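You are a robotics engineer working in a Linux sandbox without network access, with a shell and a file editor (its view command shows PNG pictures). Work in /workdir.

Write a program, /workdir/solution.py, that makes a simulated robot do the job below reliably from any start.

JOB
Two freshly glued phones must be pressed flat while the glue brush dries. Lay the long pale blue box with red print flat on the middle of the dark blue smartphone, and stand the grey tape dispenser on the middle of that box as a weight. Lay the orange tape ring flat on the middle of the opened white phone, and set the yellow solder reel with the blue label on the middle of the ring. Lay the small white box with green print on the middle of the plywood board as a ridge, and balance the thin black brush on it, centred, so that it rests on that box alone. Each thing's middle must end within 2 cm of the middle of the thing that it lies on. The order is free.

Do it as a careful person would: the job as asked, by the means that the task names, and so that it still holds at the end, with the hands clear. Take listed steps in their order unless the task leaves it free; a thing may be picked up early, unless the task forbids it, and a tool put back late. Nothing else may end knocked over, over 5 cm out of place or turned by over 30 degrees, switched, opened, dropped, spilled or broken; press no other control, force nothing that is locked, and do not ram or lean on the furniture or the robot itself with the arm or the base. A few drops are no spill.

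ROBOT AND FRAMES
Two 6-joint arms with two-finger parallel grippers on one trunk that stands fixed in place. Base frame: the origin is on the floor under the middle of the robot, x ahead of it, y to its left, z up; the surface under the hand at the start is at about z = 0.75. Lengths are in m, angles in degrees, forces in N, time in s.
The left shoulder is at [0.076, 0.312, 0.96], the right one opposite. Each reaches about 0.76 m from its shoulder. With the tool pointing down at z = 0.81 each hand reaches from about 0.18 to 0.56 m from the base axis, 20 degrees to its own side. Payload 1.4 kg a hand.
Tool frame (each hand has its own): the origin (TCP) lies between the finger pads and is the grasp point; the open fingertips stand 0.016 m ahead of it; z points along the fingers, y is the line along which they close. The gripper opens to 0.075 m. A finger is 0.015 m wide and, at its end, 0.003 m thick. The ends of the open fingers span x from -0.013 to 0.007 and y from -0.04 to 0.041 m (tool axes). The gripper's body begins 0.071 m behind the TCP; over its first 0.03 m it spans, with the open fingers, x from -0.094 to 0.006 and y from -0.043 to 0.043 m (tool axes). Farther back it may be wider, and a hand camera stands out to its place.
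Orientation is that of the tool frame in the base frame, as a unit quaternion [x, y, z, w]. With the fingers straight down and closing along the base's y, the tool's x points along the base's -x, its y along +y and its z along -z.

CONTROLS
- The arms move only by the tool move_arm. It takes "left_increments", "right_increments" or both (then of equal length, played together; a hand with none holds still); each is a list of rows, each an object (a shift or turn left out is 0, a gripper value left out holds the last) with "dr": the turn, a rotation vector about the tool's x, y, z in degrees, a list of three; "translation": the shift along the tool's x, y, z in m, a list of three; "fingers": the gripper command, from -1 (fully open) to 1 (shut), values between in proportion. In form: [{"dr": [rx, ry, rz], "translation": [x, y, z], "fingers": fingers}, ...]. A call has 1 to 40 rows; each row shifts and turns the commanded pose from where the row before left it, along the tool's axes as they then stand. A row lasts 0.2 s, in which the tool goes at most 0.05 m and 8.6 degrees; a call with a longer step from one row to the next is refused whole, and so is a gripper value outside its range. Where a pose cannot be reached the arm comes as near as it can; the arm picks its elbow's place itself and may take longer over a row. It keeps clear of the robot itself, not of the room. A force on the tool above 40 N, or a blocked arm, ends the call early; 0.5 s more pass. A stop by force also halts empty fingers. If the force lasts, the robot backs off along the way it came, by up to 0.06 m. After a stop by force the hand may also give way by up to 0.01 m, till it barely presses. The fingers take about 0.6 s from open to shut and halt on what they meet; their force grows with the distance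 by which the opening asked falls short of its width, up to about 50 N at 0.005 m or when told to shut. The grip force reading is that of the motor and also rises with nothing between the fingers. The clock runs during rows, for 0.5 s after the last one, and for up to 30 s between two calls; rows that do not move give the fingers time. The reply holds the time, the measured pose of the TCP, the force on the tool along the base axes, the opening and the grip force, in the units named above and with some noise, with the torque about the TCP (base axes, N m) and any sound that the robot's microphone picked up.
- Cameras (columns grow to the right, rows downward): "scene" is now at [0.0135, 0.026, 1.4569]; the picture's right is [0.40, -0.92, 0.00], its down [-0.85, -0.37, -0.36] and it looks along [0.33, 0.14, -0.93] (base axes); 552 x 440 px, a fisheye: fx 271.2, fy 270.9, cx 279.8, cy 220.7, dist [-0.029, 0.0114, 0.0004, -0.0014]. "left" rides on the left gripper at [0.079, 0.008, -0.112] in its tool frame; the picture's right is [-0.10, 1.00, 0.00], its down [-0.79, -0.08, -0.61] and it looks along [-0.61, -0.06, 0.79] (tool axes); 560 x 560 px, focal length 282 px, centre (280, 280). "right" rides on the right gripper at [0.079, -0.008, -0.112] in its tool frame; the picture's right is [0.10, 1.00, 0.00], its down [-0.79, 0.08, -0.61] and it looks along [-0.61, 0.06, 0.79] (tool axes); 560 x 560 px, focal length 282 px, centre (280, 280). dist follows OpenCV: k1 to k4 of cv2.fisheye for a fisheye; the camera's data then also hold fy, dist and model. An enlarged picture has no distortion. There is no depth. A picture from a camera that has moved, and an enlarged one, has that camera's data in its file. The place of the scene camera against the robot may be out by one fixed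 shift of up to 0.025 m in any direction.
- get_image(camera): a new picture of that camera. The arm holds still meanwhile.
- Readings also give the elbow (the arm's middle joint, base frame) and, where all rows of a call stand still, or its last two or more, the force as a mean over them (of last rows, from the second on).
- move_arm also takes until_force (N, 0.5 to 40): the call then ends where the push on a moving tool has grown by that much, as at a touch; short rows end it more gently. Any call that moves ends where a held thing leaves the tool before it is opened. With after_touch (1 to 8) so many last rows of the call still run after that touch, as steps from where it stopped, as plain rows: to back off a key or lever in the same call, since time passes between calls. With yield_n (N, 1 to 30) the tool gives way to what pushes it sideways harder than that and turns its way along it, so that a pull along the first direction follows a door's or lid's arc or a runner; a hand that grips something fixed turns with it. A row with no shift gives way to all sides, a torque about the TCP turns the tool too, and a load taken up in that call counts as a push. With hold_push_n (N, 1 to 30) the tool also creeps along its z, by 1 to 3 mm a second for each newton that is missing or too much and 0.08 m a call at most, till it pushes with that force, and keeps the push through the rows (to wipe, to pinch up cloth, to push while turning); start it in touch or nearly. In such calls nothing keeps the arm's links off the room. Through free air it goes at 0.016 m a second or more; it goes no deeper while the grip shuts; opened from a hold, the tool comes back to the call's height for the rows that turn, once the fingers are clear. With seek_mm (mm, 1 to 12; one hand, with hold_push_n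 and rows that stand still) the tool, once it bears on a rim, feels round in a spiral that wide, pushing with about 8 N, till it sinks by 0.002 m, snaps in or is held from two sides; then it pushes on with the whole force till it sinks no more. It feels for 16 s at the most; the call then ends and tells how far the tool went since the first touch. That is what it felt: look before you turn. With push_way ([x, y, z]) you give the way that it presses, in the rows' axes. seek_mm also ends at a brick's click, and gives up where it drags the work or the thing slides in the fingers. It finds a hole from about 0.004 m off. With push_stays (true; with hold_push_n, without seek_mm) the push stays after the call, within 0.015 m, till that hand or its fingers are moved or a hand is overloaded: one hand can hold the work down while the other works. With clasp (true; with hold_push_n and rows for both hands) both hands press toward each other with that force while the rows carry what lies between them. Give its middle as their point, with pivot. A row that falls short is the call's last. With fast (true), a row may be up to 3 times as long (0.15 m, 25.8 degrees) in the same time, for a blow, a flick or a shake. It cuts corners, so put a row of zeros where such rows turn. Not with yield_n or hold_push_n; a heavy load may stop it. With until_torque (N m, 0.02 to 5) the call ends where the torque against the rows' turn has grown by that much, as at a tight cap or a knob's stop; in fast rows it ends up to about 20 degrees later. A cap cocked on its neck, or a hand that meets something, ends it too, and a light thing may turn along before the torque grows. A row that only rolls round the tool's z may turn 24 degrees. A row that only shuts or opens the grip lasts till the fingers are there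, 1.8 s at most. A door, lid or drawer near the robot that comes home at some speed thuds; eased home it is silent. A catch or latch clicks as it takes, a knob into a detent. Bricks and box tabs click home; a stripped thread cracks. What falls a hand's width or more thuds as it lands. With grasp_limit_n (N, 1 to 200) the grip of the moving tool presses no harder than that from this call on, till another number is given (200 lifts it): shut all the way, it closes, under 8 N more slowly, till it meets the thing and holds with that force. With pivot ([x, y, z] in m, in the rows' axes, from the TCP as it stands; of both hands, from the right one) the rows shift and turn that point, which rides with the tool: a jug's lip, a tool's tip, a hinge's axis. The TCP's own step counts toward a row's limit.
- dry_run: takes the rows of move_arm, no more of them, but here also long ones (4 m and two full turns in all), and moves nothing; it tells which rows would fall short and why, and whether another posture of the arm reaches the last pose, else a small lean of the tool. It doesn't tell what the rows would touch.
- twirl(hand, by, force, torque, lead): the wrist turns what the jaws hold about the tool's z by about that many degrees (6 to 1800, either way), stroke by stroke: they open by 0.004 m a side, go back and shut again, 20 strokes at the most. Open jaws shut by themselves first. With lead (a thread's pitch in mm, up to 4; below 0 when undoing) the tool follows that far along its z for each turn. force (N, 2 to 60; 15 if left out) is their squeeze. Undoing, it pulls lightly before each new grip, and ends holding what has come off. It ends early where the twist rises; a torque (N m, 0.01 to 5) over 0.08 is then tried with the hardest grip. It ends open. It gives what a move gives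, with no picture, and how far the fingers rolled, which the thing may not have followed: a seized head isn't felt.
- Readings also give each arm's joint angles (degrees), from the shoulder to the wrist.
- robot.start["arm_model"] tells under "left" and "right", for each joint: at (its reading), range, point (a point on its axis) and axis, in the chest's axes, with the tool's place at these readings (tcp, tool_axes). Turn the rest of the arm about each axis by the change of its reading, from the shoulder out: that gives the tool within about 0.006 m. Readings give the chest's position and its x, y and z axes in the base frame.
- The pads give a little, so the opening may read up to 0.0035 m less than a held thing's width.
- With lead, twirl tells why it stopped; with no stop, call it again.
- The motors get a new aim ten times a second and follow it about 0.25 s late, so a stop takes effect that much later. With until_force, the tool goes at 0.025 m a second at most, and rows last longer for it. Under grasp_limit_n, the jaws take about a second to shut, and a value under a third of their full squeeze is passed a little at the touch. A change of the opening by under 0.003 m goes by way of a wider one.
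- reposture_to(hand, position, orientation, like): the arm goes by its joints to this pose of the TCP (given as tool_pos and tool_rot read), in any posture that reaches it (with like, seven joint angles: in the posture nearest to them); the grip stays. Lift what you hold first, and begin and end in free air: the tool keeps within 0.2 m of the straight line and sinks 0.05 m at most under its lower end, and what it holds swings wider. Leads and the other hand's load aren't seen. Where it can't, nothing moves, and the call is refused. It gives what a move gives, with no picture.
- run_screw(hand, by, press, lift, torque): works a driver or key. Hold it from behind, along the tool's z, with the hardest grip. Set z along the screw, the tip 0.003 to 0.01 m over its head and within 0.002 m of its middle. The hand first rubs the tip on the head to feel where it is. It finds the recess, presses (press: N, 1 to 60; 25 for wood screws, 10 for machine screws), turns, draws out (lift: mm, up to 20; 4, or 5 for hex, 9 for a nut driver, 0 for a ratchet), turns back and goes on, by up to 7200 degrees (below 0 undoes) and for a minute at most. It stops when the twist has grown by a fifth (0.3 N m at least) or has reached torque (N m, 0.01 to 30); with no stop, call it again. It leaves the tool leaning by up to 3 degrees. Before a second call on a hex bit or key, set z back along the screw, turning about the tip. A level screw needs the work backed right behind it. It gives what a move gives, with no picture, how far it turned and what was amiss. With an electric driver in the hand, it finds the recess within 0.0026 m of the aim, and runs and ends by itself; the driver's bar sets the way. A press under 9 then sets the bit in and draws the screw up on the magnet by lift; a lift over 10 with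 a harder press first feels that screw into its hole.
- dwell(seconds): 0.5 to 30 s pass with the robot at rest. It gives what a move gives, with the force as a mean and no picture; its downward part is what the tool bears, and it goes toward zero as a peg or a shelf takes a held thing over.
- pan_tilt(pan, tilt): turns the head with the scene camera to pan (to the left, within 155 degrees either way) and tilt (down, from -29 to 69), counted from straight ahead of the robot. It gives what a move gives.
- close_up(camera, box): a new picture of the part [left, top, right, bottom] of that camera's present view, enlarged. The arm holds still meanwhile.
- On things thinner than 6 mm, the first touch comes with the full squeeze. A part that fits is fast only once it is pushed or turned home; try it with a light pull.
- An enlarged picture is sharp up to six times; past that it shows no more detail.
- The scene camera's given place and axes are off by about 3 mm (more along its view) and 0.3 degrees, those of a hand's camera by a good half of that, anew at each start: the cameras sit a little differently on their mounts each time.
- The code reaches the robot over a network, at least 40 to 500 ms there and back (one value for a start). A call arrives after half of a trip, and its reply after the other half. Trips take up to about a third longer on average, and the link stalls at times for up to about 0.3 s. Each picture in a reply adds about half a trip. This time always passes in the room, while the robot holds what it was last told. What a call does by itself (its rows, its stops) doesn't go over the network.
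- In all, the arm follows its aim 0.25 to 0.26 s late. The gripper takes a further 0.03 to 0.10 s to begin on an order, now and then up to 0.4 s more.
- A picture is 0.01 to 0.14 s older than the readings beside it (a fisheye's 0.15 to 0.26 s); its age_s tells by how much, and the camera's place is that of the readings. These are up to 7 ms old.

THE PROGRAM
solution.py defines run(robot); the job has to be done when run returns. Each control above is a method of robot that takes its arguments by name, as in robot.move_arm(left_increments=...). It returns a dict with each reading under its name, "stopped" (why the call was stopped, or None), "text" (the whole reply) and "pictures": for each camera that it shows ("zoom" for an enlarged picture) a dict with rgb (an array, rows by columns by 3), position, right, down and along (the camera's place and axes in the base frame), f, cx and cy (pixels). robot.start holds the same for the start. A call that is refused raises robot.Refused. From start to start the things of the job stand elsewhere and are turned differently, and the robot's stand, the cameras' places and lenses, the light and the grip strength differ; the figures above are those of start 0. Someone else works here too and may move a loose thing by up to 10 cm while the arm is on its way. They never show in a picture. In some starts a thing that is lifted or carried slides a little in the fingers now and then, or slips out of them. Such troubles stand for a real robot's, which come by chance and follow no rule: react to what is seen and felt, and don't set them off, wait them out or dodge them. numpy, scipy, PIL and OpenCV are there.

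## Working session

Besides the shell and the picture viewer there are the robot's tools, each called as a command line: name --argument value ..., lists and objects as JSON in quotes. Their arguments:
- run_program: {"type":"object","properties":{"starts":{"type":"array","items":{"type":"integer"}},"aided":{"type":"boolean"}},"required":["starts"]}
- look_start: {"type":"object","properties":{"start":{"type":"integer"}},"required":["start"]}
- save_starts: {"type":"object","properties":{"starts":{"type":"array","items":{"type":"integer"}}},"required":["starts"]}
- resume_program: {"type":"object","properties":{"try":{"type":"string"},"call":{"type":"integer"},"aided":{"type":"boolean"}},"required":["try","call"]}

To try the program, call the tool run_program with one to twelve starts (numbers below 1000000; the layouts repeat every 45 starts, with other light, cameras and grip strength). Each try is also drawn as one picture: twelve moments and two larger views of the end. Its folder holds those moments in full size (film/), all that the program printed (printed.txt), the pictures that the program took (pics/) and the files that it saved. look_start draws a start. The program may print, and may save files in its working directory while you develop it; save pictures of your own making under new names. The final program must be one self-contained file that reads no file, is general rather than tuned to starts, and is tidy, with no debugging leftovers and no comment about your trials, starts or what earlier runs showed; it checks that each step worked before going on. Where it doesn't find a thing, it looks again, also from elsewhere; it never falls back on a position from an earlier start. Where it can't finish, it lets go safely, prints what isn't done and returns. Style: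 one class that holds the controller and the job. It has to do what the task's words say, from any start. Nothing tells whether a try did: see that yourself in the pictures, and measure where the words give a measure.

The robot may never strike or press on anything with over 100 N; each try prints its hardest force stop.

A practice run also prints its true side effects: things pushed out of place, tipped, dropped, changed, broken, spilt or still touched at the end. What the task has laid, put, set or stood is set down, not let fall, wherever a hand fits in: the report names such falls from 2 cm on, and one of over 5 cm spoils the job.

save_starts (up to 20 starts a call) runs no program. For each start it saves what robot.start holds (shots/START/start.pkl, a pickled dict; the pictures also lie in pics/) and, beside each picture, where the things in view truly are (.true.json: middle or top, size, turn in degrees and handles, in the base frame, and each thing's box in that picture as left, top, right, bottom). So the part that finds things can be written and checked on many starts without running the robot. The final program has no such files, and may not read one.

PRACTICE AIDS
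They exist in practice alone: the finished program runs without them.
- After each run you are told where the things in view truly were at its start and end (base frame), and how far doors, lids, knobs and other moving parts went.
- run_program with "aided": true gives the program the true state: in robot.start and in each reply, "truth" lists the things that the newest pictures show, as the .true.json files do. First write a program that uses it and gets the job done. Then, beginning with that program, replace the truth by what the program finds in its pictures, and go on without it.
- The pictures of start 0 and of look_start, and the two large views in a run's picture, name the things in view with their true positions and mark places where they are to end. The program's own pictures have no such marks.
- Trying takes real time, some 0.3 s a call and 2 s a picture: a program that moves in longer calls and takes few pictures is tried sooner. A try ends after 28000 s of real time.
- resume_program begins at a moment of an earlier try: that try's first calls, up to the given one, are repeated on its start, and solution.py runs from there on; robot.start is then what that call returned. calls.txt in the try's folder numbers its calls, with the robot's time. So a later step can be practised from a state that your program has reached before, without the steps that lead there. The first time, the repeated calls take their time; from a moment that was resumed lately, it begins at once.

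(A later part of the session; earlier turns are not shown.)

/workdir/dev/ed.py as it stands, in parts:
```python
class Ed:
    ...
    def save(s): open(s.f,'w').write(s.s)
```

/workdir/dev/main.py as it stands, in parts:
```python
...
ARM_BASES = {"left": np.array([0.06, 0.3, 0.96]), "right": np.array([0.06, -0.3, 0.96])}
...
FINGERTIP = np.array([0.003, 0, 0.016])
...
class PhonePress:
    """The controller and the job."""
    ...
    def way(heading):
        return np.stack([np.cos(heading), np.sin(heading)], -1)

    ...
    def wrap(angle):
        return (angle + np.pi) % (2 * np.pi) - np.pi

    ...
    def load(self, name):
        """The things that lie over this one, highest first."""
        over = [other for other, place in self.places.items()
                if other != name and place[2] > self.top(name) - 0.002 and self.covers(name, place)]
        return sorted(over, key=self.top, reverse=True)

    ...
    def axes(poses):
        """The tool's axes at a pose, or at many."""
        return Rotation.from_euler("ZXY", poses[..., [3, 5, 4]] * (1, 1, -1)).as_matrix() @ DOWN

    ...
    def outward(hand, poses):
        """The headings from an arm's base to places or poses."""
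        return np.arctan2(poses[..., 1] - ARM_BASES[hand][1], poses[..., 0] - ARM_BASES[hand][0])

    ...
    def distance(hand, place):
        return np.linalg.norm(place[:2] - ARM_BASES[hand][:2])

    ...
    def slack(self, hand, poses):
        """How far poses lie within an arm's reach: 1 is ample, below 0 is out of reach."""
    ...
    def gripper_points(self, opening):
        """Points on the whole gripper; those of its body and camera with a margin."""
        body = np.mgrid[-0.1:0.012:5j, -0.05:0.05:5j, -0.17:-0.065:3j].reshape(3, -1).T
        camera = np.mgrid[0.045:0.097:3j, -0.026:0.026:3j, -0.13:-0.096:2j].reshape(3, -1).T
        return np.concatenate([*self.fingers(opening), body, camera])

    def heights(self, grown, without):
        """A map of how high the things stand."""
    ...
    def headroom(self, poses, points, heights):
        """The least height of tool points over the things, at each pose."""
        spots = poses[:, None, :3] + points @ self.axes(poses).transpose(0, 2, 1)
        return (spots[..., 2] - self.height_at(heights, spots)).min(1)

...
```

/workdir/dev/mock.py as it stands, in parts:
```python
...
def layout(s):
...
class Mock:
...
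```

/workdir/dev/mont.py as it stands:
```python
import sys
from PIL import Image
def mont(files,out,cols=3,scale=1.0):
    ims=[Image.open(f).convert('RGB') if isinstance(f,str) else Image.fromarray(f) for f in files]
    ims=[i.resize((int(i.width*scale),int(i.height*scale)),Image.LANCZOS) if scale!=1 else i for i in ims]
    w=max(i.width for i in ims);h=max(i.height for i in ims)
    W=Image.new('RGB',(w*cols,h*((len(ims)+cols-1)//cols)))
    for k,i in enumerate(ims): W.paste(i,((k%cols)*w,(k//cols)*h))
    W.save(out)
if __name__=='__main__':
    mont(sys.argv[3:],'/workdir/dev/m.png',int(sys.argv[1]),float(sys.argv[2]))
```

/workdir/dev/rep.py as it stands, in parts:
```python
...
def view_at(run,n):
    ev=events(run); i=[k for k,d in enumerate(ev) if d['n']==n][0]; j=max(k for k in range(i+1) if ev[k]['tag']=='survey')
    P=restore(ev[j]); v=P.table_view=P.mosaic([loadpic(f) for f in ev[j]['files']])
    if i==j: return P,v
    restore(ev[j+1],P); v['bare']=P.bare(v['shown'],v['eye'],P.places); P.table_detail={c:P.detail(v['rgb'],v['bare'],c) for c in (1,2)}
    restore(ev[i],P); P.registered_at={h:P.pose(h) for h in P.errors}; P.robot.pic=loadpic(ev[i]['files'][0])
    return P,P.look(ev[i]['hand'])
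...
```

View /workdir/dev/m.png

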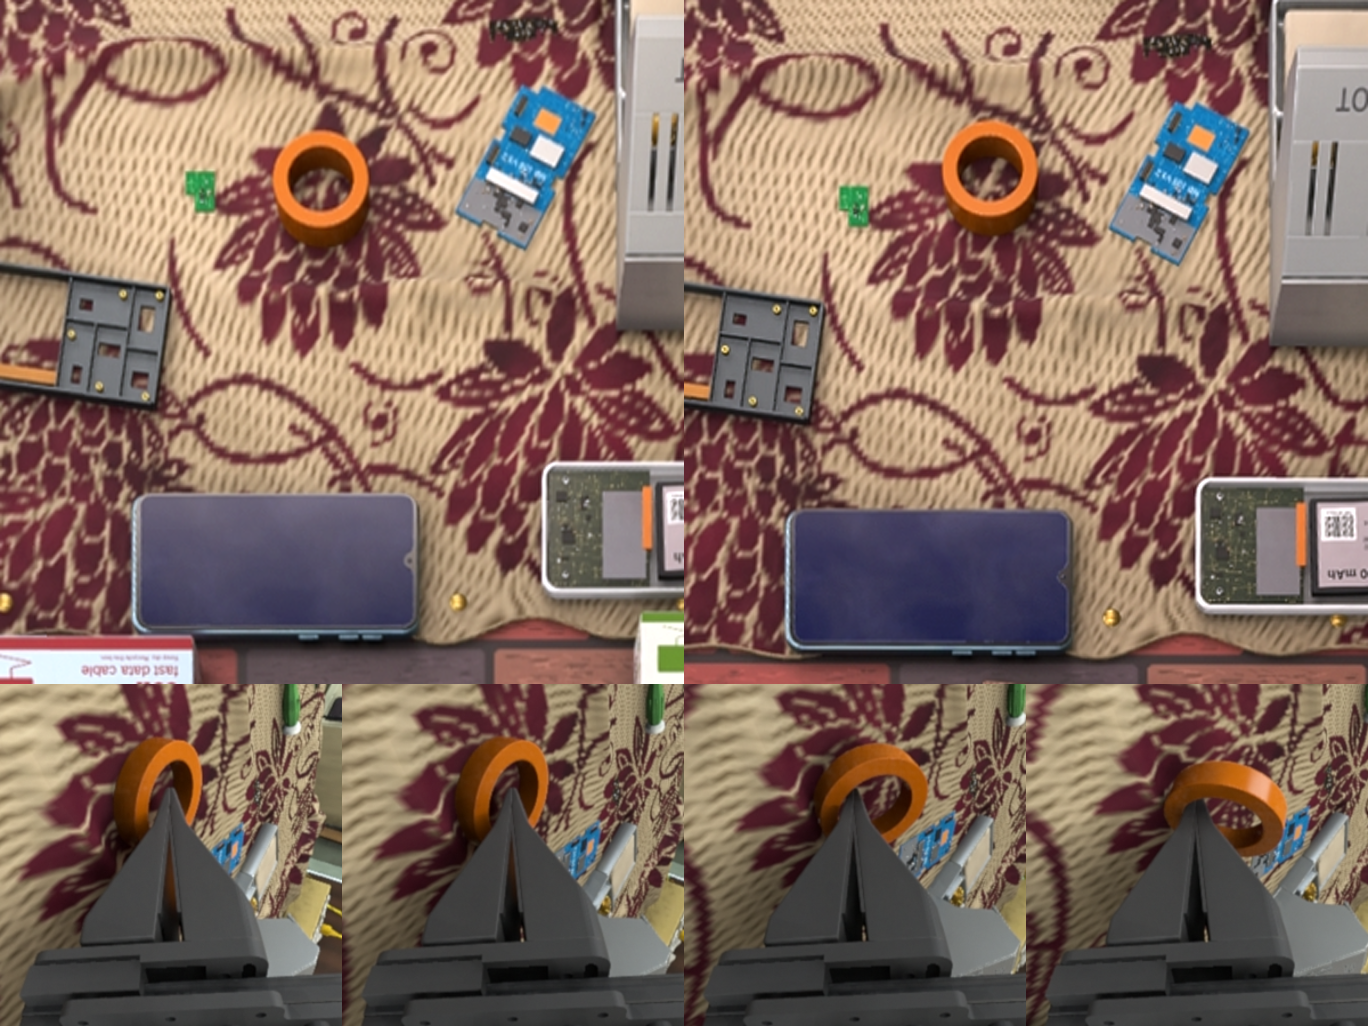

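```bash
cd /workdir; python3 - <<'EOF'
import sys; sys.path.insert(0,'dev')
from rep import *
P,v=view_at('015_start6',12); b=v['rgb'].clip(0,255).astype(np.uint8)[130:400,330:1010]
top=cv2.resize(b,None,fx=2,fy=2,interpolation=cv2.INTER_CUBIC)
fs=sorted(glob.glob('runs/015_start6/pics/*left.png'))
bot=np.hstack([cv2.resize(np.array(Image.open(f).convert('RGB'))[100:440,60:400],(680,680),interpolation=cv2.INTER_CUBIC) for f in (fs[1],fs[8])])
Image.fromarray(np.vstack([top,bot])).save('dev/m.png')
EOF
```

```text
(no output)
```

View /workdir/dev/m.png

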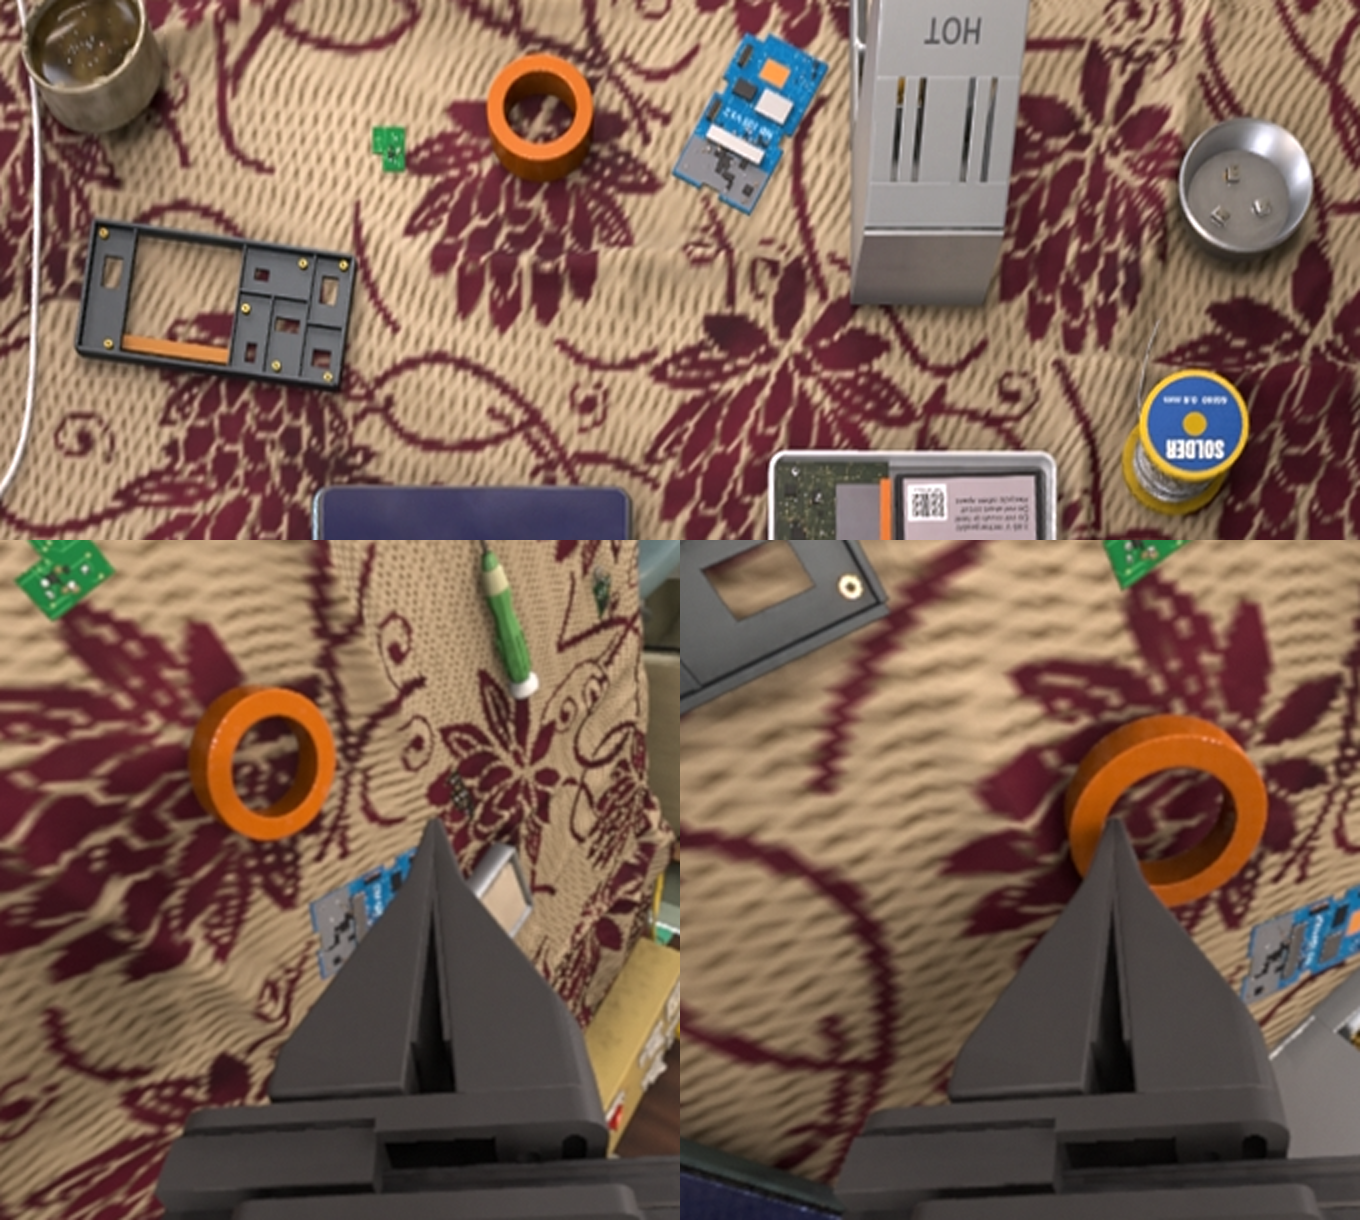

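```bash
cd /workdir; python3 - <<'EOF'
import sys; sys.path.insert(0,'dev')
from mock import *
rows=[]
for k in range(45):
    T={}
    for kk in (k,k+45):
      if os.path.exists(f'/workdir/shots/{kk}'):
        for c in ['scene','left','right']:
            for t in json.load(open(f'/workdir/shots/{kk}/pics/000_{c}.true.json'))['things']: T[t['name']]=t
    r=np.array(T['heat tape roll']['centre']); s=np.array(T['blue smartphone']['centre'])
    d=min(np.linalg.norm(r[:2]-b[:2]) for b in ARM_BASES.values())
    rows.append((d,k,r,r-s,T['heat tape roll']['size']))
for d,k,r,rel,sz in sorted(rows,key=lambda r:-r[0]): print(k,'%.3f'%d,(r*1000).round(),(rel[:2]*1000).round(),end=' | ' )
print(); print(T.keys())
EOF
```

```text
0 0.735 [765.  92. 756.] [205. -25.] | 6 0.721 [730.  34. 756.] [220. -33.] | 44 0.714 [730.  52. 756.] [220. -65.] | 34 0.704 [703.  13. 756.] [193. -55.] | 39 0.702 [716.  49. 756.] [106. -68.] | 35 0.700 [735. 113. 756.] [225. -54.] | 16 0.697 [731. 112. 756.] [221. -56.] | 41 0.695 [697. -22. 756.] [  87. -190.] | 8 0.694 [715.  72. 756.] [105.   5.] | 32 0.687 [703.  58. 756.] [193. -10.] | 25 0.684 [705.  73. 756.] [95.  6.] | 24 0.679 [702.  80. 756.] [ 92. -37.] | 38 0.675 [700.  84. 756.] [90. 17.] | 40 0.670 [ 700. -101.  756.] [  90. -168.] | 2 0.663 [663. -25. 756.] [103. -93.] | 36 0.659 [663.  34. 756.] [103. -33.] | 18 0.651 [644.  13. 756.] [ 84. -54.] | 3 0.646 [649.  35. 756.] [  89. -132.] | 7 0.646 [673.  97. 756.] [113. -20.] | 37 0.645 [666.  80. 756.] [106. -37.] | 9 0.645 [667.  83. 756.] [107. -34.] | 22 0.642 [668.  93. 756.] [108. -75.] | 21 0.641 [674. 116. 756.] [114.  -1.] | 29 0.635 [653.  74. 756.] [ 93. -43.] | 12 0.632 [658.  96. 756.] [ 98. -71.] | 10 0.631 [652.  82. 756.] [ 92. -35.] | 30 0.627 [676. 182. 756.] [116.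  15.] | 17 0.626 [669. 155. 756.] [109. -12.] | 5 0.626 [658. 115. 756.] [98. -2.] | 43 0.626 [613.  -7. 756.] [103. -74.] | 1 0.625 [649. -92. 756.] [  89. -209.] | 33 0.617 [656. 140. 756.] [ 96. -28.] | 13 0.616 [610. -23. 756.] [100. -90.] | 28 0.612 [604. -19. 756.] [ 94. -86.] | 14 0.607 [617.  59. 756.] [107. -58.] | 26 0.607 [647. 146. 756.] [ 87. -22.] | 20 0.607 [621.  69. 756.] [111.   2.] | 23 0.606 [599.  23. 756.] [ 89. -44.] | 11 0.597 [616.  83. 756.] [106. -84.] | 31 0.591 [606.  74. 756.] [ 96. -93.] | 19 0.583 [616. 126. 756.] [106.   9.] | 4 0.578 [615. 140. 756.] [105. -27.] | 42 0.577 [615. 144. 756.] [105. -23.] | 15 0.568 [607. 146. 756.] [ 97. -21.] | 27 0.562 [598. 136. 756.] [88. 19.] | 
dict_keys(['blue cable box', 'blue smartphone', 'tape dispenser', 'heat tape roll', 'opened white phone', 'solder reel', 'small white cable box', 'plywood work board', 'black board brush', 'phone battery', 'pale phone mid-frame', 'tweezers leg', 'steel tweezers', 'iron stand', 'steel parts dish', 'dark phone mid-frame'])
```

```bash
cd /workdir; cat dev/kin.py | head -60; python3 - <<'EOF'
import pickle,numpy as np
np.set_printoptions(precision=3,suppress=True)
s=pickle.load(open('shots/0/start.pkl','rb'))
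m=s['arm_model']['left']
for k,v in m.items():
    if isinstance(v,list) and isinstance(v[0],dict):
        for j in v: print(j)
    else: print(k,v)
print(s['text'][-900:])
EOF
```

```text
import numpy as np, pickle
from scipy.spatial.transform import Rotation as Rot
from scipy.optimize import least_squares
d=pickle.load(open('/workdir/shots/0/start.pkl','rb'))
def fk(m,q):
    R=np.eye(3);t=np.zeros(3)
    for i in range(7):
        a=np.array(m['axis'][i]); 
        if not a.any(): continue
        Ri=Rot.from_rotvec(a/np.linalg.norm(a)*np.radians(q[i]-m['at'][i])).as_matrix(); p=np.array(m['point'][i])
        t=t+R@(p-Ri@p); R=R@Ri
    return R@np.array(m['tcp'])+t+[0,0,0.96], R@np.array(m['tool_axes']).T, 
if __name__=='__main__':
    np.set_printoptions(precision=4,suppress=True)
    for h in ('left','right'):
        m=d['arm_model'][h]
        # canonical zero pose
        q=[0,0,0,90,90,90,0]
        R=np.eye(3);t=np.zeros(3)
        for i in range(7):
            a=np.array(m['axis'][i]); 
            if not a.any(): continue
            p=np.array(m['point'][i]); print(i,R@p+t,R@a)
            Ri=Rot.from_rotvec(a/np.linalg.norm(a)*np.radians(q[i]-m['at'][i])).as_matrix()
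            t=t+R@(p-Ri@p); R=R@Ri
        print(fk(m,q))
        for s in range(1,6):
            e=pickle.load(open(f'/workdir/shots/{s}/start.pkl','rb'))
            print(fk(m,e[h+'_joint angles'])[0]-e[h+'_tool_pos'], fk(e['arm_model'][h],q)[0])
at [-35.49, 4.94, 0.0, 98.55, 76.11, 90.44, -35.25]
range [[-148.0, 173.0], [-88.0, 118.0], [0.0, 0.0], [2.0, 175.0], [-88.0, 88.0], [2.0, 178.0], [-118.0, 118.0]]
point [[0.06, 0.3, -0.0409], [0.0763, 0.3116, 0.0], [0.0763, 0.3116, 0.0], [0.0948, 0.3248, 0.263], [0.3002, 0.4712, 0.2642], [0.3327, 0.4945, 0.1905], [0.3006, 0.4719, 0.1549]]
axis [[0.0, 0.0, -1.0], [-0.5806, 0.8142, 0.0], [0.0, 0.0, 0.0], [-0.5806, 0.8142, 0.0], [-0.5806, 0.8142, 0.0], [0.8142, 0.5806, 0.0071], [-0.0014, -0.0104, 0.9999]]
slides [False, False, False, False, False, False, False]
tcp [0.2568, 0.4731, 0.0239]
tool_axes [[-1.0, -0.0042, -0.0014], [-0.0043, 0.9999, 0.0104], [0.0014, 0.0104, -0.9999]]
time: 0.0
left_tool_pos: [0.2569, 0.4731, 0.984]
left_tool_rot: [-0.002, 1.0, 0.005, 0.001]
left_ft_force: [0.4, -0.3, 0.0]
left_moment: [0.01, -0.01, 0.01]
left_grip_width: 0.075
left_finger_force: 0.1
left_joint angles: [-35.5, 4.9, 0.0, 98.5, 76.1, 90.4, -35.2]
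left_elbow: [0.0963, 0.3249, 1.225]
right_tool_pos: [0.322, -0.0897, 0.9645]
right_tool_rot: [-0.001, 1.0, 0.0, 0.003]
right_ft_force: [-0.4, 0.1, -0.3]
right_moment: [-0.02, -0.03, 0.0]
right_grip_width: 0.075
right_finger_force: 0.0
right_joint angles: [34.6, 21.6, 0.0, 82.2, 75.8, 90.2, 34.5]
right_elbow: [0.1563, -0.2343, 1.2062]
chest position: [-0.0, -0.0002, 0.96]
chest axes: [[1.0, 0.0, 0.0], [0.0, 1.0, 0.0], [0.0, 0.0, 1.0]]
head pan, tilt: [23.6, 68.8]
```

```bash
cd /workdir; cat > dev/t8.py <<'EOF'
from mock import *
P=PhonePress(Mock())
def poses_for(P,hand,place):
    out=P.outward(hand,place)
    h,t,b=(np.radians(a.ravel()) for a in np.meshgrid(np.arange(-175,180,5),np.arange(-40,50,2.5),np.arange(0,52,2)))
    res=[]
    for side in (1,-1):
        po=np.c_[np.tile(place[:3],(len(h),1)),out+h,t,side*b]
        po[:,:2]-=0.022*side*P.way(po[:,3]+np.pi/2)
        po[:,2]+=0.002+0.004*np.abs(np.sin(t))+0.009*np.sin(b)
        po[:,:3]-=P.axes(po)@FINGERTIP
        res.append(po)
    return np.concatenate(res)
for k in (0,6,44,34,39,35,41,8,32,40,2):
    P.places=layout(k); pl=P.places['ring']; hand=min(ARM_BASES,key=lambda h:P.distance(h,pl))
    po=poses_for(P,hand,pl); sl=P.slack(hand,po); ok=sl>0.15; po=po[ok]; sl=sl[ok]
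    pts=P.gripper_points(0.018); body=pts[pts[:,2]<-0.05]
    room=P.headroom(po,body,P.heights(0.005,'ring'))
    line='%d %.3f %s'%(k,P.distance(hand,pl),hand)
    for m in (0.0,0.008):
      for nm,sel in (('down',po[:,4]>0.01),('flat',np.abs(po[:,4])<0.01),('up',po[:,4]<-0.01)):
        g=(room>m)&sel
        if g.any():
            i=np.flatnonzero(g)[np.argmin(np.abs(po[g,5])+0.01*np.abs(po[g,4]))]
            line+=' | %s h%4.0f t%3.0f b%3.0f'%(nm,np.degrees(P.wrap(po[i,3]-P.outward(hand,pl))),np.degrees(po[i,4]),np.degrees(po[i,5]))
        else: line+=' | %s none'%nm
      line+=' ||'
    print(line)
EOF
cd dev; python3 t8.py
```

```text
0 0.735 left | down h -45 t 48 b 32 | flat h-115 t  0 b 46 | up h-120 t-18 b 40 || | down h -55 t 42 b 36 | flat h-115 t  0 b 46 | up h-120 t-18 b 40 ||
6 0.721 left | down h -45 t 48 b 26 | flat h-110 t  0 b 40 | up h-120 t-20 b 34 || | down h -45 t 45 b 28 | flat h-110 t  0 b 40 | up h-120 t-20 b 34 ||
44 0.714 left | down h -40 t 48 b 22 | flat h-110 t  0 b 38 | up h-120 t-20 b 32 || | down h -50 t 45 b 26 | flat h-110 t  0 b 38 | up h-120 t-20 b 32 ||
34 0.704 left | down h -35 t 48 b 16 | flat h-115 t  0 b 36 | up h-120 t-22 b 28 || | down h -40 t 45 b 20 | flat h-115 t  0 b 36 | up h 120 t-22 b-28 ||
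39 0.702 left | down h  30 t 48 b-14 | flat h-115 t  0 b 36 | up h-120 t-20 b 28 || | down h  30 t 45 b-20 | flat h-115 t  0 b 36 | up h-120 t-20 b 28 ||
35 0.700 left | down h -35 t 48 b 14 | flat h-110 t  0 b 34 | up h-120 t-28 b 26 || | down h -40 t 45 b 18 | flat h-110 t  0 b 34 | up h-120 t-18 b 28 ||
41 0.695 right | down h -15 t 48 b 10 | flat h-115 t  0 b 34 | up h-120 t-28 b 24 || | down h  25 t 48 b-10 | flat h-115 t  0 b 34 | up h-120 t-28 b 24 ||
8 0.694 left | down h  25 t 48 b -8 | flat h-110 t  0 b 32 | up h-120 t-25 b 24 || | down h -35 t 45 b 14 | flat h-110 t  0 b 32 | up h 120 t-25 b-24 ||
32 0.687 left | down h -15 t 48 b  0 | flat h-115 t  0 b 32 | up h-120 t-25 b 22 || | down h -15 t 48 b  0 | flat h-115 t  0 b 32 | up h-120 t-25 b 22 ||
40 0.670 right | down h -25 t 45 b  0 | flat h-115 t  0 b 26 | up h-120 t-30 b 16 || | down h -25 t 45 b  0 | flat h-115 t  0 b 26 | up h-120 t-22 b 18 ||
2 0.663 right | down h -25 t 42 b  0 | flat h-115 t  0 b 24 | up h-120 t-28 b 14 || | down h -25 t 42 b  0 | flat h-115 t  0 b 24 | up h-120 t-28 b 14 ||
```

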